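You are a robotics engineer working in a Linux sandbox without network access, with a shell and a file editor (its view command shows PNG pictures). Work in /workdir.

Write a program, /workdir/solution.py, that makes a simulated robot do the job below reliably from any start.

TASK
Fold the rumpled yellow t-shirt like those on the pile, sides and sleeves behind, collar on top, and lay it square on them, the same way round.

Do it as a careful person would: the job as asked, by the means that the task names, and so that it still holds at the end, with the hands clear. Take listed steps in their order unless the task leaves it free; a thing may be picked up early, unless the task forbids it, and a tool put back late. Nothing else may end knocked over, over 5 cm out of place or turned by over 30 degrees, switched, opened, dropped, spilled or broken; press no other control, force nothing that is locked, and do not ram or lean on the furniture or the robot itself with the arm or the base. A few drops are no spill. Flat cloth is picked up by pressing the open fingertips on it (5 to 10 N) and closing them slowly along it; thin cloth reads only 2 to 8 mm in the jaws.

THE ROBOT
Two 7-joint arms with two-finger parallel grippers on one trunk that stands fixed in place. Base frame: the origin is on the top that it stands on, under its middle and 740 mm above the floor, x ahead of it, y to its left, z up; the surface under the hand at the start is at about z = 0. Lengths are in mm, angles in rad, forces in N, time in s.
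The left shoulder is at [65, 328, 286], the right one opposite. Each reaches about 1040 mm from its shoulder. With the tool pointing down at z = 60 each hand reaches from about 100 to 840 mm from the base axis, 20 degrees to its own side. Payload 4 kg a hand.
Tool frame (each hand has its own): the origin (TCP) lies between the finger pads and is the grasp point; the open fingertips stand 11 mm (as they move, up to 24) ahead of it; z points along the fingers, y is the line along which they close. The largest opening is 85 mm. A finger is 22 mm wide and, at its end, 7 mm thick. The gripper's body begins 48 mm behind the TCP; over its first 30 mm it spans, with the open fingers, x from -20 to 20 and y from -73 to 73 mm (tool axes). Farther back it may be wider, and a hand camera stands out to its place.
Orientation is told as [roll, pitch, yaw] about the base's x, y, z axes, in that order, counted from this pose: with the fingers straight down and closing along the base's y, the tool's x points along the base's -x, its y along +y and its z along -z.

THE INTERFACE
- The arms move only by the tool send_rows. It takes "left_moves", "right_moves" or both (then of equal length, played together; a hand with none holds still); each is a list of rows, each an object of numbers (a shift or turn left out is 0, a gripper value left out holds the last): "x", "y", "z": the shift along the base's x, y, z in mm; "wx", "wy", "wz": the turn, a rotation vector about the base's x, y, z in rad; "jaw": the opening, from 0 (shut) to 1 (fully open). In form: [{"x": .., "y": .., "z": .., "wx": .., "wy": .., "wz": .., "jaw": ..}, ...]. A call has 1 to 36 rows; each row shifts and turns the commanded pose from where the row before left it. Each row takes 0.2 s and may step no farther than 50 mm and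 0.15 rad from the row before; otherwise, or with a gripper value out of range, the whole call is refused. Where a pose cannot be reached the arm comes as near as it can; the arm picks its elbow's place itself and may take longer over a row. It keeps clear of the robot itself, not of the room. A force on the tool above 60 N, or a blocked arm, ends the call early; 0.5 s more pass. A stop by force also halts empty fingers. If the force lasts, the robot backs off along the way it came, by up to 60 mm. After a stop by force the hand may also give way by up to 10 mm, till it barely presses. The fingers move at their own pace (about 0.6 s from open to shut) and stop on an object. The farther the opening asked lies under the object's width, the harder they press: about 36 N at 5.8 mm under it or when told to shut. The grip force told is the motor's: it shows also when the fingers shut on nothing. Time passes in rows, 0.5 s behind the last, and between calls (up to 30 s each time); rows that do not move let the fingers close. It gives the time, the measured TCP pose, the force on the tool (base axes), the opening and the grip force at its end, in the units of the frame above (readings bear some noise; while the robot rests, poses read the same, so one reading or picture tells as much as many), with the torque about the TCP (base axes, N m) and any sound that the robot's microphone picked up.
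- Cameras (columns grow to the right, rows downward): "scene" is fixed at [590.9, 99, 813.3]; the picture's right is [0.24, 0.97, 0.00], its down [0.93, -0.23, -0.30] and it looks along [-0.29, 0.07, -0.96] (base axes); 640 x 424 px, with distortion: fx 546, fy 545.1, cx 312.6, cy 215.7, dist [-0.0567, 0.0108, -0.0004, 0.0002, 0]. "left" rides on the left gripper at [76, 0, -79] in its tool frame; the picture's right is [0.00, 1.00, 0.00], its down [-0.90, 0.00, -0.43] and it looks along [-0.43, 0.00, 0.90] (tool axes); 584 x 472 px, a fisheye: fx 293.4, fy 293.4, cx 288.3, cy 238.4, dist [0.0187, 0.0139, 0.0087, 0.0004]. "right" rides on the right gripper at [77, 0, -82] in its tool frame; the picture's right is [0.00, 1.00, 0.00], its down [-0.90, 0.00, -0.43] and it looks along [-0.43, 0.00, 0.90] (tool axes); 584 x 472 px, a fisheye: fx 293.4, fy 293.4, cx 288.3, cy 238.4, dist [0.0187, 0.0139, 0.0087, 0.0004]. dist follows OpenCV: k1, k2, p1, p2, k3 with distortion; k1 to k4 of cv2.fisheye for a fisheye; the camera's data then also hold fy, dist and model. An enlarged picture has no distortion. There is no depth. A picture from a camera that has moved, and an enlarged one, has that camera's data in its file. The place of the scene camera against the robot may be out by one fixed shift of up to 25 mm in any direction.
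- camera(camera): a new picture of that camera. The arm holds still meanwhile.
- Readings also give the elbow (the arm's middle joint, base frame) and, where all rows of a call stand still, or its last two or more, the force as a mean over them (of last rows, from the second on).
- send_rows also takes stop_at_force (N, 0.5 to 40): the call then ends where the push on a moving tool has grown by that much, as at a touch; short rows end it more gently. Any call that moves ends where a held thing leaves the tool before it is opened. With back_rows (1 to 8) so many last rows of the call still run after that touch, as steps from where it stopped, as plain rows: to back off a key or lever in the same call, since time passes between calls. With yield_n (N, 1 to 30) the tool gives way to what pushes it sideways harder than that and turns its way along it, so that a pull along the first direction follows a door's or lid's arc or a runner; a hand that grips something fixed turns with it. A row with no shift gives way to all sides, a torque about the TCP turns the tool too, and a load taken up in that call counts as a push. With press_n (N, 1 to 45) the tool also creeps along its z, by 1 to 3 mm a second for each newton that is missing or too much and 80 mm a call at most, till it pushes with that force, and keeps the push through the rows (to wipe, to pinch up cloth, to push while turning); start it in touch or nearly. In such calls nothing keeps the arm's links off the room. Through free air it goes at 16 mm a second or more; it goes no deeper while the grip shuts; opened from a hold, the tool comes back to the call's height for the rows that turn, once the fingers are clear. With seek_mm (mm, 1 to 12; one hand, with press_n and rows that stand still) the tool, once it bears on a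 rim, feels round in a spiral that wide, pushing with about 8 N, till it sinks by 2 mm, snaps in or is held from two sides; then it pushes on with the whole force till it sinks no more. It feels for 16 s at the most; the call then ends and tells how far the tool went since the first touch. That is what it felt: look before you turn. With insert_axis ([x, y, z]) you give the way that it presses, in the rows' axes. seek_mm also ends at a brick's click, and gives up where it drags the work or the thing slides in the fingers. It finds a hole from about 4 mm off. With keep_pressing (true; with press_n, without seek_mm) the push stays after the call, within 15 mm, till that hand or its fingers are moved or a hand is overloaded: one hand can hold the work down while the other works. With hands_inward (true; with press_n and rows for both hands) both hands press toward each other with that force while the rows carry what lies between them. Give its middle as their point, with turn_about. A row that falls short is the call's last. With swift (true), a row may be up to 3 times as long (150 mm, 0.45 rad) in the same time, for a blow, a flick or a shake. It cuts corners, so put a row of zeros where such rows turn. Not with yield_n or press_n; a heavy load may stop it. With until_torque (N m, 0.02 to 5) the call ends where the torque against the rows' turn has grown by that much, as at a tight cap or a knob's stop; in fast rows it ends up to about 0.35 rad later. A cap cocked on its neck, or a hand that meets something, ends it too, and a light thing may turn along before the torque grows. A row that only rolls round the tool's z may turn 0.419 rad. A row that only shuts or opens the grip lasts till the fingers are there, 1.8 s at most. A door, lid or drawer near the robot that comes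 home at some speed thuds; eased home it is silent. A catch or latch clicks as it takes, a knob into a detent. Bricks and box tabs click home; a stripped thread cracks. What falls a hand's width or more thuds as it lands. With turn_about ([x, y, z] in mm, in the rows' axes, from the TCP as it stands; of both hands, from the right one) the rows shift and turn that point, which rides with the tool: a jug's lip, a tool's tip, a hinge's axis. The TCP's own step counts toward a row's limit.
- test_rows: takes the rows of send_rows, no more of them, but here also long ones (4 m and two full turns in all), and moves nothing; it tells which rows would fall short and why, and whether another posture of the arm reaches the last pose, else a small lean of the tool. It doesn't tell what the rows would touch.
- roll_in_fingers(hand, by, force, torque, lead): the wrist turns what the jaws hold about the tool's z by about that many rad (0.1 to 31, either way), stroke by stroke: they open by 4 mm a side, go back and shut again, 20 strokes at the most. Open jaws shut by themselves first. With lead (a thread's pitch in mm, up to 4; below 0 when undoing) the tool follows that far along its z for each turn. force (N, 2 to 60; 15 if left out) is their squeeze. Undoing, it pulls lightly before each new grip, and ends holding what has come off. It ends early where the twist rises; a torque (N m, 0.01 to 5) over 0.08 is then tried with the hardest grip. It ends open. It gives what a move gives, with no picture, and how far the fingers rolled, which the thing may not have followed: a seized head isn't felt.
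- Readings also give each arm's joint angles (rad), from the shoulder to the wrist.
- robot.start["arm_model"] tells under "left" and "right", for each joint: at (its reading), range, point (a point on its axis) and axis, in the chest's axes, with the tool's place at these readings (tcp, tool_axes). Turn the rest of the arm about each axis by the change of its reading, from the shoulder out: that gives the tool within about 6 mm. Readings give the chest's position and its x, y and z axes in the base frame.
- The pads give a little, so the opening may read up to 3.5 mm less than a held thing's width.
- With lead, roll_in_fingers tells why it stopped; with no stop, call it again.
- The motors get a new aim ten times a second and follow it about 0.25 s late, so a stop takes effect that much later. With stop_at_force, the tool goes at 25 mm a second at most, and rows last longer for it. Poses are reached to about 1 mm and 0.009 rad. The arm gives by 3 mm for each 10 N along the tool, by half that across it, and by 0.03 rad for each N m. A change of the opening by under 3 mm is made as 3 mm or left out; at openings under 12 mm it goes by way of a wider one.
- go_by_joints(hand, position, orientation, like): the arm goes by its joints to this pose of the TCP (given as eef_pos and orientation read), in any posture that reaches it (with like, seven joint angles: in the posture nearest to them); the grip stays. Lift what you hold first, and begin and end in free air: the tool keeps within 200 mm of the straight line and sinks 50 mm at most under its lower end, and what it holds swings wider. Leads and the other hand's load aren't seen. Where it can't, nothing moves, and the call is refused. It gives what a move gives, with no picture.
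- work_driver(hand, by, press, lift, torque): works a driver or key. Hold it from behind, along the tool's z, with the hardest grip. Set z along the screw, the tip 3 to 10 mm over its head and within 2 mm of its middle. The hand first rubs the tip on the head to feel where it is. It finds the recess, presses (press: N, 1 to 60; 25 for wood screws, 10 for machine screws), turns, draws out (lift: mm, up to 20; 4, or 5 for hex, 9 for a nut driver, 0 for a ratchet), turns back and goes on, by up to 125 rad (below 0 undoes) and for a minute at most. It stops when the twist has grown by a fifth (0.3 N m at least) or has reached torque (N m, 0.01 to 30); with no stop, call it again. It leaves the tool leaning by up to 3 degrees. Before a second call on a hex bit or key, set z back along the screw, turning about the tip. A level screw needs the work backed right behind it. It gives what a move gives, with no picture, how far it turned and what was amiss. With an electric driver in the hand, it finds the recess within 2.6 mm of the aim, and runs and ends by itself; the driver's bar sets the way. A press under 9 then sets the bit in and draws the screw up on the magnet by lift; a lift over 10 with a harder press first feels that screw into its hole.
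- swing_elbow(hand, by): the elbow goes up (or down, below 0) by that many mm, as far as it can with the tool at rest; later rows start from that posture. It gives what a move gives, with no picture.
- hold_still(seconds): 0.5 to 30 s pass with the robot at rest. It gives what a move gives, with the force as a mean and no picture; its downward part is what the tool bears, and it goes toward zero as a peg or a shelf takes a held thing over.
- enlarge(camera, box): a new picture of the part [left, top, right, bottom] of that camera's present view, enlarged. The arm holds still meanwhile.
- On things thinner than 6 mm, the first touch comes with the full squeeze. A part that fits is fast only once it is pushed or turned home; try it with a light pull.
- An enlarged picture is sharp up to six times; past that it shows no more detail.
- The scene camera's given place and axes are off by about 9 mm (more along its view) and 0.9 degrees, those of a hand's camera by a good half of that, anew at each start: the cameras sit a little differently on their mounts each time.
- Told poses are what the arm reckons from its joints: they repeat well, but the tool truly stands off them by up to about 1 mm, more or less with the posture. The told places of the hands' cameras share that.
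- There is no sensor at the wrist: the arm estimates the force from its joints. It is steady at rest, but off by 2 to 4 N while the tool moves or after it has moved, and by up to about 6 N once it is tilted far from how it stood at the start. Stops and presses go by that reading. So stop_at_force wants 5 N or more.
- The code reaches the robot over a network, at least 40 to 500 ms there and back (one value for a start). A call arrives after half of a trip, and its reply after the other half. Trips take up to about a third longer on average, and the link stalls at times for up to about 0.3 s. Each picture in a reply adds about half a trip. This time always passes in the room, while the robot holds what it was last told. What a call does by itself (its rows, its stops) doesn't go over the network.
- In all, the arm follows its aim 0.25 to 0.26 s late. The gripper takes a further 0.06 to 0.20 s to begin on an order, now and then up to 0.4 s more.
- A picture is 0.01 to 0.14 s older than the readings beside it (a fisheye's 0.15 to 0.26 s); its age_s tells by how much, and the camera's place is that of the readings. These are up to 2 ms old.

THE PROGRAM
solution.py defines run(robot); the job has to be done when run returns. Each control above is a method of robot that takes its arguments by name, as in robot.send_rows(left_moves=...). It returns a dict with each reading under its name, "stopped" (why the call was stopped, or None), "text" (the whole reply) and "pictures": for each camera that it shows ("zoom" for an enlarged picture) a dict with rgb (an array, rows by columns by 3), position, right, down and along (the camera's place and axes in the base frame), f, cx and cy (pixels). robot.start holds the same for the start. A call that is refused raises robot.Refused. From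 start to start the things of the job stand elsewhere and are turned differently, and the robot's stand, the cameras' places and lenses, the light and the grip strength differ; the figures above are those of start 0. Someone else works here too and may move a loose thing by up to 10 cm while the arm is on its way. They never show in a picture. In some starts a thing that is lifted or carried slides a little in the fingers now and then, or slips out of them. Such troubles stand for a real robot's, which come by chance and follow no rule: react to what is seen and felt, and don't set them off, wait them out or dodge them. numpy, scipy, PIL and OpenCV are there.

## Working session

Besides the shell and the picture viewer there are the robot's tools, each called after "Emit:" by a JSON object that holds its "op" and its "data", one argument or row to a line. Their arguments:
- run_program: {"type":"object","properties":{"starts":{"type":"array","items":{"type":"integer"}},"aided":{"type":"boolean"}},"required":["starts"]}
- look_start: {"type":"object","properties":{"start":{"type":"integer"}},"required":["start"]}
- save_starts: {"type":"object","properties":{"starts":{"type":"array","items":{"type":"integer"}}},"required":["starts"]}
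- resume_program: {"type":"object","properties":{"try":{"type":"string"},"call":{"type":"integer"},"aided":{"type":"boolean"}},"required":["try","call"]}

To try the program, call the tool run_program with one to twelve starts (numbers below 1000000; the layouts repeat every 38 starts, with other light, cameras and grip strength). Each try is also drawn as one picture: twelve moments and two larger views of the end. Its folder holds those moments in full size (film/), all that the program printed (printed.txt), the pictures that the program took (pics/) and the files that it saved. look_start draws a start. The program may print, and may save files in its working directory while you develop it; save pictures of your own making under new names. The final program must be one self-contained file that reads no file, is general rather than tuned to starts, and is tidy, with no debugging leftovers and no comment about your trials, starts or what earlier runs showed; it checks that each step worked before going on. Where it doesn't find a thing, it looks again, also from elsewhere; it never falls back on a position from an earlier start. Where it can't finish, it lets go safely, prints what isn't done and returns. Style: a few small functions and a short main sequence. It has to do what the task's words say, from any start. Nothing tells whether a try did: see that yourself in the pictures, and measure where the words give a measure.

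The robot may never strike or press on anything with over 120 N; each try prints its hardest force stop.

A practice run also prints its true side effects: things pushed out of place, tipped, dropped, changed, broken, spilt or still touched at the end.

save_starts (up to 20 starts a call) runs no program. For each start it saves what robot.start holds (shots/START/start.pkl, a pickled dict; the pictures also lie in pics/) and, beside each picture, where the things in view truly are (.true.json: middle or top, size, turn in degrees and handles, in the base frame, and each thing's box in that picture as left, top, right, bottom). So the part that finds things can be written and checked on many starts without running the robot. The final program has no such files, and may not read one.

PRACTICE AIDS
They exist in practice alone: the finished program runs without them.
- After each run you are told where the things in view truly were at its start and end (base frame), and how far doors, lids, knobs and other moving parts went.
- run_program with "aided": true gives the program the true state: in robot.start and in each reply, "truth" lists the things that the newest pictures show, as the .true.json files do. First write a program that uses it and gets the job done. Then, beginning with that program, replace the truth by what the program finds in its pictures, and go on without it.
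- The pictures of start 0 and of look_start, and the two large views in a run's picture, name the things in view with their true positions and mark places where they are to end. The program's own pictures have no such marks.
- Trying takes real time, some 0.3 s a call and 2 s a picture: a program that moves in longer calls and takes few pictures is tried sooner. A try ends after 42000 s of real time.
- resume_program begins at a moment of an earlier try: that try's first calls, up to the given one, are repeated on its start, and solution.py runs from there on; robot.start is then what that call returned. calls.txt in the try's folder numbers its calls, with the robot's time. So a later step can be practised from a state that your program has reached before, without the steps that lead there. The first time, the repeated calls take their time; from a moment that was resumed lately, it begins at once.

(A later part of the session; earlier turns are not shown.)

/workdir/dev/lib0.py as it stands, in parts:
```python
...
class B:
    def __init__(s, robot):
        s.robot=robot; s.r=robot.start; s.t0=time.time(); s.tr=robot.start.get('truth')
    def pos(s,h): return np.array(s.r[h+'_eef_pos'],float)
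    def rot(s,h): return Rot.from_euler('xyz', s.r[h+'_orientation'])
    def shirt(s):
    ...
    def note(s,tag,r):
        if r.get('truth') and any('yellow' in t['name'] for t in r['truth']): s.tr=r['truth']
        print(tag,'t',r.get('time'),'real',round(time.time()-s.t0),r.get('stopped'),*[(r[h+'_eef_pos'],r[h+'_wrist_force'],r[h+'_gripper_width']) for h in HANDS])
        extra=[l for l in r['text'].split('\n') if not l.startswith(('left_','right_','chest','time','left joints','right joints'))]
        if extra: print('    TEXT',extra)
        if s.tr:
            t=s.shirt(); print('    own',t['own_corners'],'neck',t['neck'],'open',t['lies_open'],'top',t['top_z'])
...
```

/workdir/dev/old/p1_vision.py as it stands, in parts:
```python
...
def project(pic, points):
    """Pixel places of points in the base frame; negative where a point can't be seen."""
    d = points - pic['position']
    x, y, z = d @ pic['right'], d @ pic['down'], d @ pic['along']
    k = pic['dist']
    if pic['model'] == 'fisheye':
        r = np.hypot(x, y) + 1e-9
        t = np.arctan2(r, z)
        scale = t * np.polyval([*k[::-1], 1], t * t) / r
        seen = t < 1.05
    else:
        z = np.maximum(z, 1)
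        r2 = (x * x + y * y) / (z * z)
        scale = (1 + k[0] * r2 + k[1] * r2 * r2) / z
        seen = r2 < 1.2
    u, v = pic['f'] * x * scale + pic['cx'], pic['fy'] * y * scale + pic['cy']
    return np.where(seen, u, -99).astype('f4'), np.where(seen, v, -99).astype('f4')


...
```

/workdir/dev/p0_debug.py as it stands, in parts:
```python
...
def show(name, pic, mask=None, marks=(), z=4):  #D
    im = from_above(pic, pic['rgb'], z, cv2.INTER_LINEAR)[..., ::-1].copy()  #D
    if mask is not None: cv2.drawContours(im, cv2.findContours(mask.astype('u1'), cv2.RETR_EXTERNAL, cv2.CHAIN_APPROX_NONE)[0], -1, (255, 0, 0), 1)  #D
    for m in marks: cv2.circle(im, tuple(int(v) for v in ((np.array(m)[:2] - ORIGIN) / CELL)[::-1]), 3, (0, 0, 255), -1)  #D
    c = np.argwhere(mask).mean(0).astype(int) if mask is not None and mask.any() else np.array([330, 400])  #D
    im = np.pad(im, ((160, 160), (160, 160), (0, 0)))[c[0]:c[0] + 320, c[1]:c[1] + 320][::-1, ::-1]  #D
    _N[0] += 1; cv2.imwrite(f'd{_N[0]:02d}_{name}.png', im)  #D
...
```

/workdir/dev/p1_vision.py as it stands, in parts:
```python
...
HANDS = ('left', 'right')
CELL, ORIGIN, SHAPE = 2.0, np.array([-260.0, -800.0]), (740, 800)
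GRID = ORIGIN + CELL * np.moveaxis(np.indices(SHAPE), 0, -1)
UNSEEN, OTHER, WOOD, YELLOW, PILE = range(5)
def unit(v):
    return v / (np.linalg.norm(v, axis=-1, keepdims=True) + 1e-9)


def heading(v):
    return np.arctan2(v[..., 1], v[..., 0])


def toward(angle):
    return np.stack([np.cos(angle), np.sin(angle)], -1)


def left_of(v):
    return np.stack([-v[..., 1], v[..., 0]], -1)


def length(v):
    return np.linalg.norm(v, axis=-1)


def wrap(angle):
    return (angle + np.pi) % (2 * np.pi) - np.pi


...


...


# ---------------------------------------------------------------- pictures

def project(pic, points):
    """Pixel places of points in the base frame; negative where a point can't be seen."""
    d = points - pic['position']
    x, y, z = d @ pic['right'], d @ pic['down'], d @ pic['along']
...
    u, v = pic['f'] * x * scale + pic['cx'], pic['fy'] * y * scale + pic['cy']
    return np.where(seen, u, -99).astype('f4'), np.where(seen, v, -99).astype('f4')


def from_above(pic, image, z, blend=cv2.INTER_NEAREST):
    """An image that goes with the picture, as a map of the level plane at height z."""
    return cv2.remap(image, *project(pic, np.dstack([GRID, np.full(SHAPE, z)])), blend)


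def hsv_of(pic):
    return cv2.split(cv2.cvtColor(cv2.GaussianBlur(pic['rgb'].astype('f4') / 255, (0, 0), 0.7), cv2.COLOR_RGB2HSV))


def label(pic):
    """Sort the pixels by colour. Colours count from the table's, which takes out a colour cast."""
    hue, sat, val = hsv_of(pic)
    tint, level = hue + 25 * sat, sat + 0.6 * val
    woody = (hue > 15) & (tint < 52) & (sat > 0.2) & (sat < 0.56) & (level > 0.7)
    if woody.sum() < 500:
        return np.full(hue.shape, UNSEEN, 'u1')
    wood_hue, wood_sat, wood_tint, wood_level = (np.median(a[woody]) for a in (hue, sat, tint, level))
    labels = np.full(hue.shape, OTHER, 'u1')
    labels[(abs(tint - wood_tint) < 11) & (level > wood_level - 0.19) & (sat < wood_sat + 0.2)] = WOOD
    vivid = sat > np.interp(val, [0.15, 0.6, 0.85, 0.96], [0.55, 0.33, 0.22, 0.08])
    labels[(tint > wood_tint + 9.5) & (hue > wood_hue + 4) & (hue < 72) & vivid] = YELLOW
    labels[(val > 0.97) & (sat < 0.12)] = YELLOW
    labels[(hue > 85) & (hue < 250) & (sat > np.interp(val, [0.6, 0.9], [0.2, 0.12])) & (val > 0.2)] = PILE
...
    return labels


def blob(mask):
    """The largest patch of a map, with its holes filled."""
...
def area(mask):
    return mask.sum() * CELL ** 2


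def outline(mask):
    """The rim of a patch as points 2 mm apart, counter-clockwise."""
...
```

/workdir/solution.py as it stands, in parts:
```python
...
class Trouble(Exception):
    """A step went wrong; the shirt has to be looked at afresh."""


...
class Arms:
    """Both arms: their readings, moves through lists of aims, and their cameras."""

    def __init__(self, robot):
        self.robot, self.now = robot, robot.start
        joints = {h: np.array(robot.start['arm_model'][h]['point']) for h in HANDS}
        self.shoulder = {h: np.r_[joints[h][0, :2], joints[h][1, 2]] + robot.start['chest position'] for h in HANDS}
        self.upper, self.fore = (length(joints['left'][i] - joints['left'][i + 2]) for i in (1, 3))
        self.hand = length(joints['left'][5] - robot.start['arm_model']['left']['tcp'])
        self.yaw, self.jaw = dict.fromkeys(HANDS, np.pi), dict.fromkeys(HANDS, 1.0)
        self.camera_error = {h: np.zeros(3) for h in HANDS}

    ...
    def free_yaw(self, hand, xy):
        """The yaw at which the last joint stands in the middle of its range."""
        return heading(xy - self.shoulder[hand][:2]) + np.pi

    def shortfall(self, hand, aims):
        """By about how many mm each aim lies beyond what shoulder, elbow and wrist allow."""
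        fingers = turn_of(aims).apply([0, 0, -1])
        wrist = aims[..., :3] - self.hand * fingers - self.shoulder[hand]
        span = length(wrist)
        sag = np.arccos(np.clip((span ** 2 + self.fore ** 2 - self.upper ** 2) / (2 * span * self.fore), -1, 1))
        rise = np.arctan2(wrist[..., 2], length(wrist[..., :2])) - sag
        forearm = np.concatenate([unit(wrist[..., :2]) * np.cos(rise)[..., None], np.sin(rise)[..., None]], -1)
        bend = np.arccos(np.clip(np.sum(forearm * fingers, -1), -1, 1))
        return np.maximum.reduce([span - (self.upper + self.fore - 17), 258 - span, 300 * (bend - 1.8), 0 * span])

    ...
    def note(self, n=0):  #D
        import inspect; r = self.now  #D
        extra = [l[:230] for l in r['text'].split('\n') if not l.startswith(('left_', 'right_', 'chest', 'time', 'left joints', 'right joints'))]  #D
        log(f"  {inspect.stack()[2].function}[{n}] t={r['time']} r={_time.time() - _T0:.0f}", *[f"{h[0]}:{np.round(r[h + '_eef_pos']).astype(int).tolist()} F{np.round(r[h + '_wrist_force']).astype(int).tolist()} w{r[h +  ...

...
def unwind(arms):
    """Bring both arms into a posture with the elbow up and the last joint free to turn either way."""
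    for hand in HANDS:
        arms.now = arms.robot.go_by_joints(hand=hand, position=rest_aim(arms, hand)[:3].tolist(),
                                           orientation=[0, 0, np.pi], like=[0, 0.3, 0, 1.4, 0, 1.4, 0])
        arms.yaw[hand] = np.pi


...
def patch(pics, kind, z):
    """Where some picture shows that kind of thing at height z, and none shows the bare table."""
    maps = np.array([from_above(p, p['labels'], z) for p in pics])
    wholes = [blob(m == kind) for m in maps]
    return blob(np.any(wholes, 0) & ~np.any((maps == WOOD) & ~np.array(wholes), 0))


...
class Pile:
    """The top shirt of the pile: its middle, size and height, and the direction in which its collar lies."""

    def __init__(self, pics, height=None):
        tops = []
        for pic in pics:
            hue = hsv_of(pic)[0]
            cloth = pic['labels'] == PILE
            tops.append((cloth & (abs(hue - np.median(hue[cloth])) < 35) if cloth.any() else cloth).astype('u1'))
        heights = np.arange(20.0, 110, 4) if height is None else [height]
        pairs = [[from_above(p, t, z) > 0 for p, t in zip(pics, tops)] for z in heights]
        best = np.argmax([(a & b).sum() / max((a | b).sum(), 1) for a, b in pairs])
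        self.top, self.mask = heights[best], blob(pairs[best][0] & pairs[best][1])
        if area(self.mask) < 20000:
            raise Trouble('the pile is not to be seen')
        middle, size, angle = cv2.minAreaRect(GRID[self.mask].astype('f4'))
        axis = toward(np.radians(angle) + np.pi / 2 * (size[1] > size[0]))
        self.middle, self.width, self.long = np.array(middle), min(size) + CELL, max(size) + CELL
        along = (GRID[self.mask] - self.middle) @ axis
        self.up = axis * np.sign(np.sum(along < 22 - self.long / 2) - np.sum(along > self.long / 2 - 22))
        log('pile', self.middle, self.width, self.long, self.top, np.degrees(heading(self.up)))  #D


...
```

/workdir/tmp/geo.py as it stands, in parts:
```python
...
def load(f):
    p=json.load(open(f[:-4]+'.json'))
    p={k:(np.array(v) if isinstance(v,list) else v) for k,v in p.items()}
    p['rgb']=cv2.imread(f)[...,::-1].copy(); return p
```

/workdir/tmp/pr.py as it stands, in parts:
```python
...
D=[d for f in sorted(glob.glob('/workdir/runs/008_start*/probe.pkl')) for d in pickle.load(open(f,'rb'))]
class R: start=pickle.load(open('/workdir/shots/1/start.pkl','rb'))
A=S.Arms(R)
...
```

View /workdir/tmp/v.png

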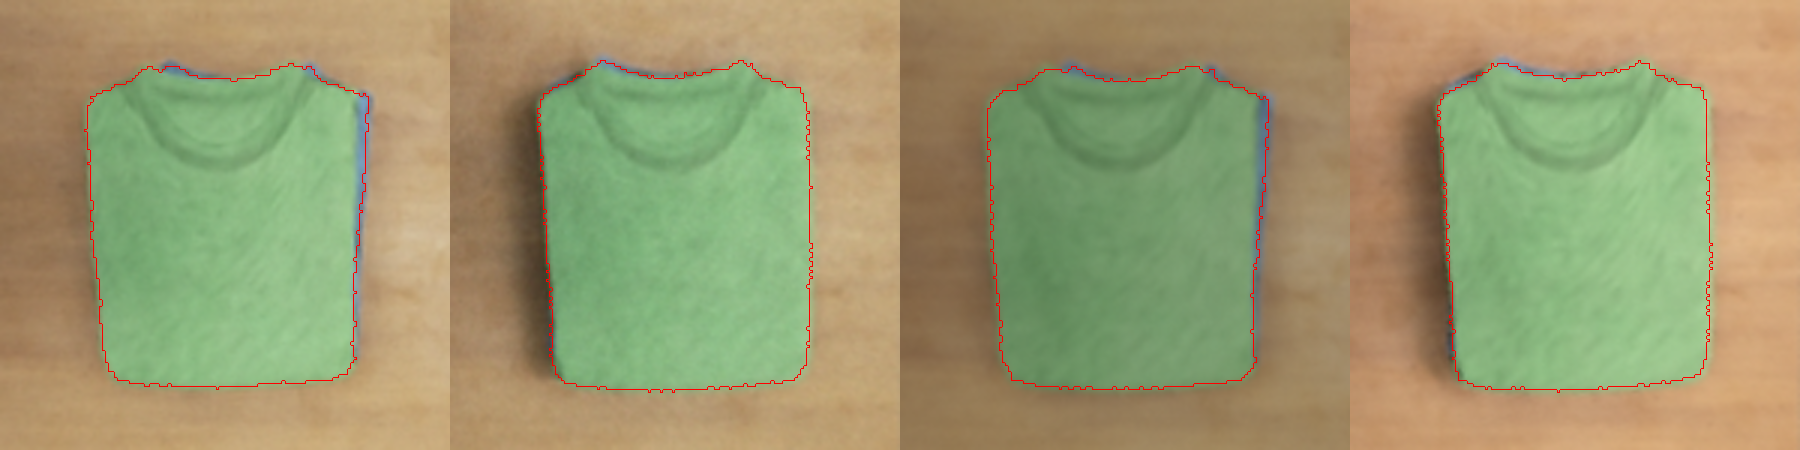

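```bash
cd /workdir/dev; mkdir -p old; cp p*.py old/; python3 - <<'E'
s=open('p1_vision.py').read()
s=s.replace('''

# ---------------------------------------------------------------- pictures
''','''

def turned(v, angle):
    return v * np.cos(angle)[..., None] + left_of(v) * np.sin(angle)[..., None]


def excess(amount, scale):
    """A cost that is 0 up to a limit and 1 where the limit is passed by scale."""
    return (np.maximum(amount, 0) / scale) ** 2


# ---------------------------------------------------------------- pictures
''').replace("seen = t < 1.05","seen = t < 1.3")
i=s.index("    k = pic['dist']"); j=s.index("    u, v = pic['f']")
s=s[:i]+'''    off_axis = np.arctan2(np.hypot(x, y), z)
    scale = off_axis * np.polyval([*pic['dist'][::-1], 1], off_axis ** 2) / (np.hypot(x, y) + 1e-9)
    seen = off_axis < 1.3
'''+s[j:]
s=s.replace('''    if pic['model'] == 'fisheye':
        labels[int(pic['cy'] + 0.17 * pic['f']):] = UNSEEN
''','''    rows, columns = np.indices(hue.shape)
    labels[(rows > pic['cy'] + 0.17 * pic['f']) | (np.hypot(rows - pic['cy'], columns - pic['cx']) > pic['f'])] = UNSEEN
''')
open('p1_vision.py','w').write(s)
E
cat > p2_motion.py <<'E'


# ---------------------------------------------------------------- the arms

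class Trouble(Exception):
    """A step went wrong; the shirt has to be looked at afresh."""


def pose(xy, z, yaw=0.0, lean=(0.0, 0.0), jaw=0.0):
    """A hand's aim, or an array of them. lean is the level direction of the fingers, as long as their tilt."""
    xy, lean = np.asarray(xy, float), np.asarray(lean, float)
    return np.stack(np.broadcast_arrays(xy[..., 0], xy[..., 1], z, yaw, lean[..., 0], lean[..., 1], jaw), -1)


def turn_of(aim):
    tilt = np.stack([aim[..., 5], -aim[..., 4], 0 * aim[..., 3]], -1)
    return Rotation.from_rotvec(tilt) * Rotation.from_rotvec(aim[..., 3:4] * [0, 0, 1])


def raised(level, angle):
    """The direction that rises by an angle from a level one."""
    return np.concatenate([unit(level) * np.cos(angle)[..., None], np.sin(angle)[..., None]], -1)


def between(a, b, shares):
    return a[..., None, :] + (b - a)[..., None, :] * np.array(shares)[:, None]


class Arm:
    """The build of one arm: what it reaches and where its links then are, with the elbow up."""

    def __init__(self, start, hand):
        model = start['arm_model'][hand]
        joints = np.array(model['point'])
        self.shoulder = np.r_[joints[0, :2], joints[1, 2]] + start['chest position']
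        self.foot = self.shoulder[:2]
        self.upper, self.fore, self.hand = length(np.diff([*joints[1::2], model['tcp']], axis=0))

    def elbow_and_wrist(self, aims):
        wrist = aims[..., :3] - self.hand * raised(aims[..., 4:6], length(aims[..., 4:6]) - np.pi / 2)
        out = wrist - self.shoulder
        span = length(out)
        kink = np.arccos(np.clip((span ** 2 + self.upper ** 2 - self.fore ** 2) / (2 * span * self.upper), -1, 1))
        return self.shoulder + self.upper * raised(out[..., :2], np.arcsin(out[..., 2] / span) + kink), wrist

    def shortfall(self, aims):
        """By about how many mm each aim lies beyond what shoulder, elbow and wrist allow."""
        elbow, wrist = self.elbow_and_wrist(aims)
        span = length(wrist - self.shoulder)
        bend = np.arccos(np.clip(np.sum(unit(wrist - elbow) * unit(aims[..., :3] - wrist), -1), -1, 1))
        return np.maximum.reduce([span - (self.upper + self.fore - 17), 262 - span, 300 * (bend - 1.8), 0 * span])

    def within_reach(self, aims):
        """The aims, each leant from or toward the shoulder as little as reaching it takes."""
        flat = aims.reshape(-1, 7).copy()
        out = flat[:, :2] - self.foot
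        step = unit(out) * np.where(length(out) > 400, 0.025, -0.012)[:, None]
        short = np.arange(len(flat))
        for _ in range(50):
            short = short[self.shortfall(flat[short]) > 0]
            if not len(short):
                break
            flat[short, 4:6] += step[short]
        return flat.reshape(aims.shape)

    def free_yaw(self, aims):
        """The yaw at which the last joint stands in the middle of its range."""
        return heading(self.elbow_and_wrist(aims)[1][..., :2] - self.foot) + np.pi

    def spine(self, aims):
        """Points along the arm, from the fingers back."""
        elbow, wrist = self.elbow_and_wrist(aims)
        return np.concatenate([between(aims[..., :3], wrist, [0.15, 0.45, 0.75, 1]),
                               between(wrist, elbow, [0.25, 0.5, 0.75, 1]),
                               between(elbow, self.shoulder, [0.25, 0.5, 0.75])], -2)


class Arms:
    """Both arms: their readings, moves through lists of aims, and their cameras."""

    def __init__(self, robot):
        self.robot, self.now = robot, robot.start
        self.arm = {h: Arm(robot.start, h) for h in HANDS}
        self.posts = np.array([robot.start['chest position'][:2], *(a.foot for a in self.arm.values())])
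        self.yaw, self.jaw = dict.fromkeys(HANDS, np.pi), dict.fromkeys(HANDS, 1.0)
        self.camera_error = {h: np.zeros(3) for h in HANDS}

    def turn(self, hand):
        return Rotation.from_euler('xyz', self.now[hand + '_orientation'])

    def at(self, hand, shift=(0, 0, 0), z=None, jaw=None):
        """The hand's present pose as an aim, with the given changes."""
        fingers, place = self.turn(hand).apply([0, 0, -1]), np.add(self.now[hand + '_eef_pos'], shift)
        aim = pose(place[:2], place[2] if z is None else z, 0, unit(fingers[:2]) * np.arccos(min(-fingers[2], 1)),
                   self.jaw[hand] if jaw is None else jaw)
        aim[3] = self.yaw[hand] + wrap((turn_of(aim).inv() * self.turn(hand)).as_rotvec()[2] - self.yaw[hand])
        return aim

    def holds(self, hand):
        return self.now[hand + '_gripper_width'] > 1.0

    def rows(self, legs, step):
        """Rows that take the hands through the legs, each a dict with an aim for every hand that moves."""
        last = {h: self.at(h) for h in legs[0]}
        sent, rows = dict(last), {h: [] for h in last}
        for leg in legs:
            for count in range(1, 200):
                paths = {h: np.vstack([sent[h], self.arm[h].within_reach(np.linspace(last[h], aim, count + 1)[1:])])
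                         for h, aim in leg.items()}
                steps = {h: np.hstack([np.diff(p[:, :3], axis=0), (turn_of(p[1:]) * turn_of(p[:-1]).inv()).as_rotvec()])
                         for h, p in paths.items()}
                if all(length(s[:, :3]).max() <= step and length(s[:, 3:]).max() <= 0.145 for s in steps.values()):
                    break
            for h, aim in leg.items():
                rows[h] += [dict(zip(('x', 'y', 'z', 'wx', 'wy', 'wz', 'jaw'), map(float, [*s, aim[6]]))) for s in steps[h]]
                sent[h], last[h] = paths[h][-1], aim
        return rows

    def move(self, *legs, step=48, **options):
        """Go through the legs; tells whether the hands got to the end."""
        rows = self.rows(legs, step)
        for h, aim in legs[-1].items():
            self.jaw[h] = aim[6]
        for first in range(0, len(rows[next(iter(rows))]), 36):
            self.now = self.robot.send_rows(**{h + '_moves': r[first:first + 36] for h, r in rows.items()}, **options)
            self.note(len(rows[next(iter(rows))][first:first + 36]))  #D
            for h in rows:
                self.yaw[h] = self.arm[h].free_yaw(self.at(h))
            if self.now['stopped'] or 'out of reach' in self.now['text']:
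                return False
        return True

    def note(self, n=0):  #D
        import inspect; r = self.now  #D
        extra = [l[:230] for l in r['text'].split('\n') if not l.startswith(('left_', 'right_', 'chest', 'time', 'left joints', 'right joints'))]  #D
        log(f"  {inspect.stack()[2].function}[{n}] t={r['time']} r={_time.time() - _T0:.0f}", *[f"{h[0]}:{np.round(r[h + '_eef_pos']).astype(int).tolist()} F{np.round(r[h + '_wrist_force']).astype(int).tolist()} w{r[h + '_gripper_width']} q{r[h + '_joint angles'][2]:.1f},{r[h + '_joint angles'][6]:.1f}" for h in HANDS], *extra)  #D

    def rest_aim(self, hand):
        return pose(self.arm[hand].foot * [1, 1.15] + [330, 0], 400, np.pi, jaw=1)

    def unwind(self):
        """Bring both arms into a posture with the elbow up and the last joint free to turn either way."""
        for hand in HANDS:
            self.now = self.robot.go_by_joints(hand=hand, position=self.rest_aim(hand)[:3].tolist(),
                                               orientation=[0, 0, np.pi], like=[0, 0.3, 0, 1.4, 0, 1.4, 0])
            self.yaw[hand] = np.pi

    def picture(self, hand):
        """A labelled picture from the hand's camera, with the robot's own links blanked out."""
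        pic = dict(self.robot.camera(camera=hand)['pictures'][hand])
        pic['position'] = pic['position'] - self.turn(hand).apply(self.camera_error[hand])
        pic['labels'] = label(pic)
        links = [[[*self.posts[0], 0], [*self.posts[0], 600]]]
        for h, arm in self.arm.items():
            joints = [[*arm.foot, 0], arm.shoulder, self.now[h + '_elbow'], arm.elbow_and_wrist(self.at(h))[1]]
            links += zip(joints, joints[1:] + [self.at(h)[:3]] * (h != hand))
        points = np.vstack([np.linspace(a, b, 12) for a, b in links])
        for u, v, far in zip(*project(pic, points), length(points - pic['position'])):
            if u != -99:
                cv2.circle(pic['labels'], (int(u), int(v)), int(pic['f'] * 62 / far), UNSEEN, -1)
        return pic


# ---------------------------------------------------------------- choosing how to move

TWISTS = np.array([0, 0.4, -0.4, 0.8, -0.8])


def best_yaws(arm, path, other):
    """Of the yaws that make much the same grip, the best for the wrist's range, a level pinch and the other hand."""
    off = path[..., 3] - arm.free_yaw(path)
    twists = np.tile(TWISTS, 2)
    middle = (off.max(-1) + off.min(-1))[..., None] / 2
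    shifts = wrap(middle + twists + np.repeat([0, np.pi], len(TWISTS))) - middle
    yaws = path[..., None, :, 3] + shifts[..., None]
    cost = excess(abs(off[..., None, :] + shifts[..., None]).max(-1) - 2.6, 0.15) + excess(abs(twists), 0.5)
    cost += excess(abs(np.sum(left_of(toward(yaws[..., 0])) * path[..., :1, 4:6], -1)) - 0.04, 0.08)
    if other is not None:
        gap = (other - path)[..., None, :, :2]
        camera = yaws + np.pi - heading(gap)
        cost += excess(100 * np.cos(camera) + 50 * abs(np.sin(camera)) - length(gap) / 2, 8).max(-1)
    return np.take_along_axis(shifts, cost.argmin(-1)[..., None], -1), cost.min(-1)


def fitted(arms, wishes):
    """The hands' paths as the arms can follow them, and how awkward that is; under about 3 is easy."""
    paths = {h: arms.arm[h].within_reach(wish) for h, wish in wishes.items()}
    spines = {h: arms.arm[h].spine(path) for h, path in paths.items()}
    cost = 0
    for hand, path in paths.items():
        shift, yaw_cost = best_yaws(arms.arm[hand], path, next((p for h, p in paths.items() if h != hand), None))
        path[..., 3] += shift
        forced = length(path[..., 4:6] - wishes[hand][..., 4:6])
        cost += yaw_cost + excess(forced[..., 0], 0.25) + excess(forced[..., -1], 0.6) + excess(forced.max(-1), 1.0)
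        cost += excess(arms.arm[hand].shortfall(path).max(-1), 4)
        to_posts = length(spines[hand][..., None, :2] - arms.posts)
        cost += excess(125 - to_posts[..., 0].min((-1, -2)), 15) + excess(140 - to_posts[..., :3, 1:].min((-1, -2, -3)), 15)
    if len(paths) == 2:
        gaps = length(spines['left'][..., :, None, :] - spines['right'][..., None, :, :]).min((-1, -2, -3))
        apart = length(paths['left'][..., :2] - paths['right'][..., :2]).min(-1)
        cost += excess(np.clip(apart, 135, 165) - gaps, 28)
    return paths, cost


def ways(arms, track):
    """Both ways to share a track's grips out among the hands. A track holds aims by station and by grip."""
    return [fitted(arms, {h: track[..., i, :] for i, h in enumerate(hands[:track.shape[-2]])})
            for hands in (HANDS, HANDS[::-1])]


def awkward(arms, track):
    return np.minimum(*(cost for _, cost in ways(arms, track)))


def easiest(arms, track):
    return min(ways(arms, track), key=lambda way: way[1])[0]


def placed(track, place):
    """A track given in a frame of its own, in the base frame. A place is x, y and a heading, or an array of them."""
    place = place[..., None, None, :]
    return pose(turned(track[..., :2], place[..., 2]) + place[..., :2], track[..., 2], track[..., 3] + place[..., 2],
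                turned(track[..., 4:6], place[..., 2]))


def folding(grips, ends, outs, land, pull=0.0, stations=7):
    """A track that takes each grip, pinched along its outward direction, over in an arch to its end."""
    way = ends - grips
    start = grips - unit(way) * pull
    t = np.linspace(0, np.pi, stations)[:, None]
    arch = pose(start + (ends - unit(way) * pull - start) * (1 - np.cos(t[..., None])) / 2,
                30 + (land - 30) * t / np.pi + 0.375 * length(way) * np.sin(t), heading(outs) + np.pi / 2)
    return np.concatenate([pose(grips, 29, heading(outs) + np.pi / 2)[None], arch[int(pull == 0):]])


def carrying(grips, outs, start, end, hang, floor=0.0, tilt=0.3):
    """A track that lifts cloth by grips fixed in a frame, takes the frame from start to end and lays the cloth
    down behind it, moving along the frame's x."""
    start, end = np.broadcast_arrays(start, end)
    end = np.concatenate([end[..., :2], start[..., 2:] + wrap(end[..., 2:] - start[..., 2:])], -1)
    back = np.array([hang + 45, hang - 10, hang / 2, 30, 0])
    z = np.r_[29, floor + np.r_[[hang + 45] * 4, hang - 15, hang / 2 + 15, 45, 32]]
    lean = tilt * np.array([0, 0, 0, 0, 0, 0.2, 0.6, 1, 1])
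    lay = end[..., None, :] - back[:, None] * np.concatenate([toward(end[..., 2]), 0 * end[..., :1]], -1)[..., None, :]
    places = np.concatenate([between(start, lay[..., 0, :], [0, 0, 1 / 3, 2 / 3]), lay], -2)
    held = pose(grips, z[:, None], heading(outs) + np.pi / 2, lean[:, None, None] * [-1, 0])
    return placed(held[:, None], places)[..., 0, :, :]
E
cat > p3_look.py <<'E'


# ---------------------------------------------------------------- looking

LOOK_HEIGHT = 470
SURVEY = np.array([[400.0, 0], [700, 0], [480, 330], [480, -330]])


def look(arms, spot):
    """A picture from each hand, with both pointing at the table beside a spot."""
    ahead = unit(sum(unit(spot - arm.foot) for arm in arms.arm.values()))
    tilt = np.arange(0, 0.9, 0.02)
    views = {}
    for hand, side in zip(HANDS, (130, -130)):
        target = spot + side * left_of(ahead)
        out = unit(target - arms.arm[hand].foot)
        aims = pose(target - LOOK_HEIGHT * np.sin(tilt)[:, None] * out, LOOK_HEIGHT * np.cos(tilt),
                    np.pi + heading(ahead), tilt[:, None] * out, 1)
        views[hand] = aims[np.argmin(arms.arm[hand].shortfall(aims))]
    arms.move(views)
    return [arms.picture(h) for h in HANDS]


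def patch(pics, kind, z):
    """Where some picture shows that kind of thing at height z, and none shows the bare table."""
    maps = np.array([from_above(p, p['labels'], z) for p in pics])
    wholes = np.array([blob(m == kind) for m in maps])
    return blob(wholes.any(0) & ~np.any((maps == WOOD) & ~wholes, 0))


def find(arms, kind, spot, z):
    """Pictures from above the shirt or the pile and its patch; it is sought at the spot, then all over the table."""
    for spot in [spot, *SURVEY]:
        for _ in range(3):
            pics = look(arms, spot)
            mask = patch(pics, kind, z)
            if area(mask) < 4000:
                break
            if length(GRID[mask].mean(0) - spot) < 70:
                return pics, mask
            spot = GRID[mask].mean(0)
    raise Trouble('the shirt is not to be seen' if kind == YELLOW else 'the pile is not to be seen')


def calibrate(arms, hand, spot):
    """Find how the hand's camera sits off its told place: it looks down from one point, turned both ways."""
    foot = arms.arm[hand].foot
    eye = foot + unit(spot - foot) * np.clip(length(spot - foot), 330, 470)
    row, column = ((eye - ORIGIN) / CELL).astype(int)
    seen, turns = [], []
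    for yaw in heading(eye - foot) + np.pi + np.array([-1.5, 1.5]):
        arms.move({hand: pose(eye + 76 * toward(yaw), 420, yaw, jaw=1)})
        pic = arms.picture(hand)
        view = np.log(from_above(pic, pic['rgb'], 0, cv2.INTER_LINEAR)[row - 80:row + 80, column - 80:column + 80] + 10.0)
        seen.append((view - cv2.GaussianBlur(view, (0, 0), 8)).astype('f4'))
        turns.append(arms.turn(hand).as_matrix()[:2, :2])
    arms.move({hand: arms.rest_aim(hand)})
    match = cv2.matchTemplate(seen[0], seen[1][20:-20, 20:-20], cv2.TM_CCOEFF_NORMED)
    shift = CELL * (np.array(np.unravel_index(match.argmax(), match.shape)) - 20)
    log('calib', hand, np.linalg.solve(turns[0] - turns[1], shift), float(match.max()))  #D
    if match.max() > 0.4:
        arms.camera_error[hand][:2] += np.linalg.solve(turns[0] - turns[1], shift)


def table_room(pics, posts):
    """A map of how far each point lies inside the table's edge."""
    maps = np.array([from_above(p, p['labels'], 0) for p in pics])
    top = np.sum(maps >= WOOD, 0) > np.sum(maps == OTHER, 0)
    top = blob(cv2.morphologyEx(top.astype('u1'), cv2.MORPH_OPEN, np.ones((15, 15), 'u1')))
    cells = np.vstack([np.argwhere(top), (posts - [60, 0] - ORIGIN) / CELL])
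    top = cv2.fillConvexPoly(np.zeros(SHAPE, 'u1'), cv2.convexHull(cells[:, ::-1].astype('i4')), 1)
    return CELL * (ndimage.distance_transform_edt(top) - ndimage.distance_transform_edt(1 - top))


class Pile:
    """The top shirt of the pile: its middle, size and height, and the direction in which its collar lies."""

    def __init__(self, pics):
        tops = []
        for pic in pics:
            hue, cloth = hsv_of(pic)[0], pic['labels'] == PILE
            tops.append((cloth & (abs(hue - np.median(hue[cloth])) < 35) if cloth.any() else cloth).astype('u1'))
        heights = np.arange(20.0, 110, 4)
        pairs = [[from_above(p, t, z) > 0 for p, t in zip(pics, tops)] for z in heights]
        best = np.argmax([(a & b).sum() / max((a | b).sum(), 1) for a, b in pairs])
        points = GRID[blob(pairs[best][0] & pairs[best][1])]
        if len(points) * CELL ** 2 < 15000:
            raise Trouble('the pile is not clearly to be seen')
        middle, size, angle = cv2.minAreaRect(points.astype('f4'))
        axis = toward(np.radians(angle) + np.pi / 2 * (size[1] > size[0]))
        self.middle, self.width, self.long = np.array(middle), min(size) + 3 * CELL, max(size) + 4 * CELL
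        along = (points - self.middle) @ axis
        self.up = axis * np.sign(np.sum(along < along.min() + 20) - np.sum(along > along.max() - 20))
        self.top = heights[best] + 8
        log('pile', self.middle, self.width, self.long, self.top, np.degrees(heading(self.up)))  #D

    def distance(self, points):
        d = points - self.middle
        return np.maximum(abs(d @ self.up) - self.long / 2, abs(d @ left_of(self.up)) - self.width / 2)


class Shirt:
    """The shirt as last seen, in a frame at the middle of its hem: x toward the collar, y across."""

    def __init__(self, arms, spot, z=4):
        self.arms, self.middle = arms, spot
        self.origin, self.up = spot, toward(0.0)
        self.see(z)

    def see(self, z=4):
        self.pics, self.mask = find(self.arms, YELLOW, self.middle, z)
        self.middle, self.outline = GRID[self.mask].mean(0), outline(self.mask)
        show(__import__('inspect').stack()[1 + (self.origin is not None and __import__('inspect').stack()[1].function == '__init__')].function, self.pics[0], self.mask, z=z)  #D

    @property
    def place(self):
        return np.r_[self.origin, heading(self.up)]

    @property
    def rim(self):
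        return turned(self.outline - self.origin, -heading(self.up))

    def edges(self, level):
        """The right and the left edge at that distance from the hem."""
        cut = self.rim[abs(self.rim[:, 0] - level) < 4, 1]
        return np.array([cut.min(), cut.max()]) if len(cut) else np.zeros(2)

    def find_hem(self, least, depth=140):
        """Set the frame at the squarest end that is at least that wide; tells how well it fills a rectangle."""
        points, best = GRID[self.mask], 0
        for up in toward(np.radians(np.arange(0, 360, 1.5))):
            along, across = self.outline @ up, self.outline @ left_of(up)
            end = across[along < along.min() + depth]
            fill = np.sum(points @ up < along.min() + depth) * CELL ** 2 / (depth * np.ptp(end))
            if np.ptp(end) > least and fill > best:
                best, self.up = fill, up
                self.origin = up * along.min() + left_of(up) * (end.min() + end.max()) / 2
        return best

    def align(self, levels, middles):
        """Set the frame's x on a line through the given middles, and its origin on the hem."""
        slope, offset = np.polyfit(levels, middles, 1)
        self.origin, self.up = self.origin + offset * left_of(self.up), unit(self.up + slope * left_of(self.up))
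        self.origin = self.origin + self.up * self.rim[abs(self.rim[:, 1]) < 60, 0].min()

    def print_patch(self, z=4):
        """The dark print on the chest, which marks the front."""
        inside = ndimage.binary_erosion(ndimage.binary_closing(self.mask, iterations=10), iterations=2)
        pic = max(self.pics, key=lambda p: np.sum(from_above(p, p['labels'], z)[inside] == YELLOW))
        green = from_above(pic, pic['rgb'][..., 1].astype('f4'), z, cv2.INTER_LINEAR)
        return inside & (from_above(pic, pic['labels'], z) != YELLOW) & (green < 0.8 * np.median(green[inside]))
E
cat > p4_plan.py <<'E'


# ---------------------------------------------------------------- where to work

SIDES = np.array([-1.0, 1.0])
DIAGONALS = unit(np.array([[1.0, -1], [1, 1]]))
SLEEVE_DROP = 0.65


class Bench:
    """The table, the pile, and the place at which the shirt is best spread out and folded."""

    def __init__(self, arms, room, pile):
        self.arms, self.room_map, self.pile = arms, room, pile
        self.half, self.long = 0.85 * pile.width, 1.92 * pile.long
        self.site = self.best_place(self.flat_room, self.folding_cost)

    def room(self, points):
        cells = np.clip(((points - ORIGIN) / CELL).astype(int), 0, np.array(SHAPE) - 1)
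        return self.room_map[cells[..., 0], cells[..., 1]]

    def crowding(self, place, shape, give):
        """How badly a shape, given by its left half in shirt sizes, lies over the table's edge or on other things."""
        half = np.array(shape) * [self.long, self.half]
        points = turned(np.vstack([half, half * [1, -1]]), place[..., 2:]) + place[..., None, :2]
        to_posts = length(points[..., None, :] - self.arms.posts).min(-1)
        return (excess(25 - self.room(points), np.tile(give, 2)).sum(-1)
                + excess(40 - self.pile.distance(points).min(-1), 20) + excess(75 - to_posts.min(-1), 20))

    def flat_room(self, place):
        shape = [[0, 0], [0, 1], [0.2, 1], [0.4, 1], [0.6, 1], [0.68, 1.35], [0.88, 1], [1, 0.35]]
        return self.crowding(place, shape, [40, 18, 40, 40, 30, 45, 90, 90])

    def hem_room(self, place):
        return self.crowding(place, [[0, 0], [0, 1], [0.2, 1], [0.4, 1], [0.62, 1.2], [0.62, 0]], [40, 15, 50, 70, 200, 200])

    def best_place(self, room, cost):
        """Search for the place of the hem and the collar's direction with the least crowding and cost."""
        chance = np.random.default_rng(0)
        places = chance.uniform([0, -500, -np.pi], [850, 500, np.pi], (30000, 3))
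        to_shoulders = [length(places[:, :2] - arm.foot) for arm in self.arms.arm.values()]
        places = places[np.argsort(room(places) + excess(np.max(to_shoulders, 0) - 720, 50), kind='stable')[:1000]]
        for spread in (50, 25, 12, 6):
            places = places[np.argsort(room(places) + cost(places))[:12]]
            places = np.vstack([places, chance.normal(np.repeat(places, 20, 0), [spread, spread, spread / 250])])
        total = room(places) + cost(places)
        log('place', places[np.argmin(total)] * [1, 1, 57.3], 'room', float(room(places)[np.argmin(total)]), 'total', float(total.min()))  #D
        return places[np.argmin(total)]

    def hem_grips(self):
        return np.outer(SIDES, [0, self.half - 10])

    def lay_by_hem(self, start, place, hang):
        return carrying(self.hem_grips(), DIAGONALS, start, place + [0, 0, np.pi], hang)

    def packet_track(self, start, width, hang, hands=2, turn_over=True):
        """The track that takes the packet by its fold, at start and pointing into it, on to the pile."""
        grips = np.outer(SIDES, [0, width / 2 - 20]) if hands == 2 else np.zeros((1, 2))
        end = np.r_[self.pile.middle - self.pile.up * (self.pile.long / 2 - 25), heading(-self.pile.up)]
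        return carrying(grips, grips * 0 + [1, 0], start + [0, 0, 0 if turn_over else np.pi], end, hang, self.pile.top + 6, 0.5)

    def folding_cost(self, place, parts=False):
        """How awkward all steps from laying the shirt out to stacking it are at a place."""
        line = self.pile.width / 2
        steps = [self.lay_by_hem(place + [0, 0, np.pi], place, self.long)[..., :3:-1, :, :]]
        for side in SIDES:
            grips = np.array([[30, self.half - 8], [0.72 * self.long, 1.28 * self.half]])
            ends = grips * [1, -1] + [0, 2 * line + 30]
            steps.append(placed(folding(grips * [1, side], ends * [1, side], grips * 0 + [0, side], 34, stations=4), place))
        grips = np.outer(SIDES, [0, line - 20]) + [15, 0]
        steps.append(placed(folding(grips, grips + [0.8 * self.long, 0], grips * 0 + [-1, 0], 42, stations=4), place))
        fold = np.concatenate([place[..., :2] + toward(place[..., 2]) * self.long / 2, place[..., 2:]], -1)
        two, one = (awkward(self.arms, self.packet_track(fold, 2 * line, self.pile.long, n)) for n in (2, 1))
        costs = [awkward(self.arms, step) for step in steps] + [np.minimum(two, one + ONE_HAND)]
        if parts: return costs + [two, one]  #D
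        return sum(costs)

    def regrip_cost(self, place):
        """How awkward it is to pinch the hem's corners at a place, with the worse choice of hands."""
        pinch_there = self.lay_by_hem(place + [0, 0, np.pi], place, 200)[..., :2, :, :]
        return sum(cost for _, cost in ways(self.arms, pinch_there))

    def open_track(self, start, width, place):
        """The track that lays the shirt, held by its sleeves, with its hem at a place."""
        drop = SLEEVE_DROP * self.long
        end = np.concatenate([place[..., :2] + toward(place[..., 2]) * drop, place[..., 2:]], -1)
        return carrying(np.outer(SIDES, [0, width / 2]), DIAGONALS * [0, 1], start, end, drop + 20, tilt=0)


ONE_HAND = 10
E
cat > /workdir/tmp/plan.py <<'E'
import pickle,numpy as np,cv2,time,sys
src=''.join(open('/workdir/dev/'+f).read() for f in ('p1_vision.py','p2_motion.py','p3_look.py','p4_plan.py'))
def log(*a): pass
exec(src)
class R: start=pickle.load(open('/workdir/shots/1/start.pkl','rb'))
arms=Arms(R)
L=pickle.load(open('/workdir/tmp/layouts.pkl','rb'))
lay={}
for s,d in L.items():
    yaw=91 if s in (1,4,7,8,9,11,16,17,23,26,29,30,31,32,34,35,36) else 136 if s in (0,6,15,19,28,33) else 1 if s in (13,24) else 46
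    c={3:(800,200),10:(830,280),12:(820,275),22:(750,420),13:(870,-200),24:(960,-190)}.get(s,d['pile'])
    lay.setdefault((int(round(c[0],-1)),int(round(c[1],-1)),yaw),s)
def world(x,y,yaw):
    p=Pile.__new__(Pile); p.middle=np.array([x,y],float); p.up=toward(np.radians(yaw+89)); p.width,p.long,p.top=185,222,42
    d=GRID-p.middle; far=-d@p.up; lf=d@left_of(-p.up)
    return np.minimum.reduce([208-far,far+692,163-lf,lf+1037]),p
if __name__=='__main__':
  ims=[]
  for key,s in sorted(lay.items(),key=lambda k:(k[0][2],k[0][0])):
    room,p=world(*key); t=time.time(); b=Bench(arms,room,p); t=time.time()-t
    parts=np.round(b.folding_cost(b.site,True),1)
    res=[]
    for i in (0,1):
        def cost(pl): return ways(arms,b.open_track(np.array([430,0,[np.pi,0][i]]),410,pl))[i][1]+b.regrip_cost(pl)
        pl=b.best_place(b.hem_room,cost); res.append((float(b.hem_room(pl)+cost(pl)),pl))
    c,pl=min(res,key=lambda r:r[0])
    print(s,key,'site',(b.site*[1,1,57.3]).round(),'room',b.flat_room(b.site).round(1),parts,'| open',(pl*[1,1,57.3]).round(),round(c,1),b.hem_room(pl).round(1),b.regrip_cost(pl).round(1),'t',round(t,1))
    im=np.where(room[...,None]>0,[150,190,220],[90,90,90]).astype('u1'); im[p.distance(GRID)<0]=[80,200,80]
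    px=lambda P:((P-ORIGIN)/CELL)[...,::-1].astype('i4')
    for q in arms.posts: cv2.circle(im,tuple(px(q).tolist()),25,(255,255,255),-1)
    h=np.array([[0,158],[262,158],[270,210],[385,160],[428,60],[412,0]]); sh=np.vstack([h,(h*[1,-1])[::-1]])
    cv2.fillPoly(im,[px(turned(sh,b.site[2])+b.site[:2])],(40,220,240))
    cv2.polylines(im,[px(turned(np.array([[270,158],[0,158],[0,-158],[270,-158.]]),pl[2])+pl[:2])],False,(200,0,0),3)
    im=cv2.resize(im[80:680,100:750][::-1,::-1],(260,240),interpolation=cv2.INTER_AREA); cv2.putText(im,str(s),(5,20),0,.7,(0,0,255),2); ims.append(im)
  ims+=[ims[0]*0]*(-len(ims)%7)
  cv2.imwrite('/workdir/tmp/v.png',np.vstack([np.hstack(ims[i:i+7]) for i in range(0,len(ims),7)]))
E
cd /workdir; time python3 tmp/plan.py
```

```text
13 (870, -200, 1) site [245.   0.   2.] room 0.0 [ 2.6  0.   0.   0.  10.9 32.9  0.9] | open [ 372. -164.   71.] 0.1 0.0 0.1 t 1.9
24 (960, -190, 1) site [252.  -1.  -5.] room 0.0 [  2.6   0.    0.    0.   12.4 373.9   2.4] | open [ 372. -164.   71.] 0.1 0.0 0.1 t 2.0
18 (470, 280, 46) site [ 155.   14. -179.] room 0.0 [ 2.4  2.1  1.3 16.1 29.5 43.9 19.5] | open [-26. -62.  94.] 2.9 0.2 1.4 t 1.5
2 (540, 280, 46) site [273. 206. -46.] room 9.3 [9.7 0.  0.1 2.6 3.5 3.5 0. ] | open [-23. -64.  94.] 2.9 0.1 1.4 t 1.5
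5 (540, 350, 46) site [-102.  -16.  184.] room 0.0 [ 4.4  0.   0.1  0.  13.5 87.2  3.5] | open [-25.  60. -95.] 2.9 0.2 1.4 t 1.7
20 (540, 200, 46) site [228. 199. -77.] room 0.5 [18.4  2.4  0.   0.2  4.4  4.4  0. ] | open [-24. -63.  94.] 2.9 0.1 1.4 t 1.5
37 (610, 350, 46) site [178.  33.  15.] room 2.6 [3.3 0.  0.2 0.7 3.7 3.7 0. ] | open [345. -31.  94.] 1.7 0.0 0.0 t 1.7
14 (680, 280, 46) site [197.   7.  14.] room 0.0 [2.6 0.  0.  0.6 4.2 4.2 0.5] | open [370. 157. -72.] 0.1 0.0 0.1 t 1.6
21 (680, 420, 46) site [210.  40.  26.] room 1.3 [3.7 0.  0.  0.8 5.6 5.6 0.3] | open [346.   6.  80.] 1.7 0.0 0.1 t 1.8
27 (680, 200, 46) site [199. -14.  -4.] room 0.1 [2.8 0.  0.  0.2 4.3 4.3 0.8] | open [ 378. -152.   73.] 0.1 0.0 0.1 t 1.4
22 (750, 420, 46) site [206.  20.  20.] room 0.5 [2.6 0.  0.  0.6 8.3 8.3 0.9] | open [352. -46.  75.] 1.1 0.0 0.5 t 1.7
3 (800, 200, 46) site [247.  -2.  -6.] room 0.0 [2.5 0.  0.  0.  7.4 7.4 2.6] | open [ 380. -151.   73.] 0.1 0.0 0.1 t 1.7
12 (820, 280, 46) site [247.  -3.   7.] room 0.0 [2.5 0.  0.  0.  9.2 9.2 2.4] | open [375. 162. -72.] 0.1 0.0 0.1 t 1.9
10 (830, 280, 46) site [245.  -4.   0.] room 0.0 [2.6 0.  0.  0.  9.9 9.9 2.7] | open [ 369. -166.   71.] 0.1 0.0 0.1 t 2.0
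11 (290, 380, 91) site [234. 197. -77.] room 0.5 [18.5  2.4  0.   0.2 31.8 58.5 21.8] | open [326.  30. -97.] 2.9 0.2 0.0 t 1.7
32 (340, 430, 91) site [163.  -1.  -4.] room 1.1 [ 3.   0.   0.   0.7 10.  14.2  0. ] | open [362. 122. -72.] 0.9 0.6 0.1 t 1.7
8 (390, 380, 91) site [195.  -2.  -0.] room 0.5 [2.7 0.  0.  0.  1.7 1.7 0. ] | open [370. 146. -72.] 0.2 0.1 0.1 t 1.4
29 (440, 330, 91) site [219.   3.  -3.] room 0.1 [2.6 0.  0.  0.  1.5 1.5 0. ] | open [380. 150. -73.] 0.1 0.0 0.1 t 1.4
9 (490, 380, 91) site [242.  -3.   5.] room 0.0 [2.5 0.  0.  0.  2.6 2.6 0. ] | open [381. 149. -73.] 0.1 0.0 0.1 t 1.5
1 (540, 330, 91) site [245.   2.  -6.] room 0.0 [2.5 0.  0.  0.  2.2 2.2 0. ] | open [ 376. -161.   72.] 0.1 0.0 0.1 t 1.5
4 (590, 380, 91) site [252.   1.  -5.] room 0.0 [2.6 0.  0.  0.  3.9 3.9 0.2] | open [ 372. -162.   72.] 0.1 0.0 0.1 t 1.6
34 (590, 480, 91) site [236.  -2.   5.] room 0.0 [ 2.6  0.   0.   0.  10.2 11.8  0.2] | open [ 372. -164.   71.] 0.1 0.0 0.1 t 1.6
28 (260, 430, 136) site [252.  -1.  -5.] room 0.0 [ 2.6  0.   0.   0.  27.5 55.5 17.5] | open [ 372. -155.   73.] 0.1 0.0 0.1 t 1.4
0 (290, 400, 136) site [245.   0.   2.] room 0.0 [ 2.6  0.   0.   0.  12.3 37.6  2.3] | open [374. 162. -72.] 0.1 0.0 0.1 t 1.4
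real	1m6.277s
user	1m6.018s
sys	0m0.368s
```

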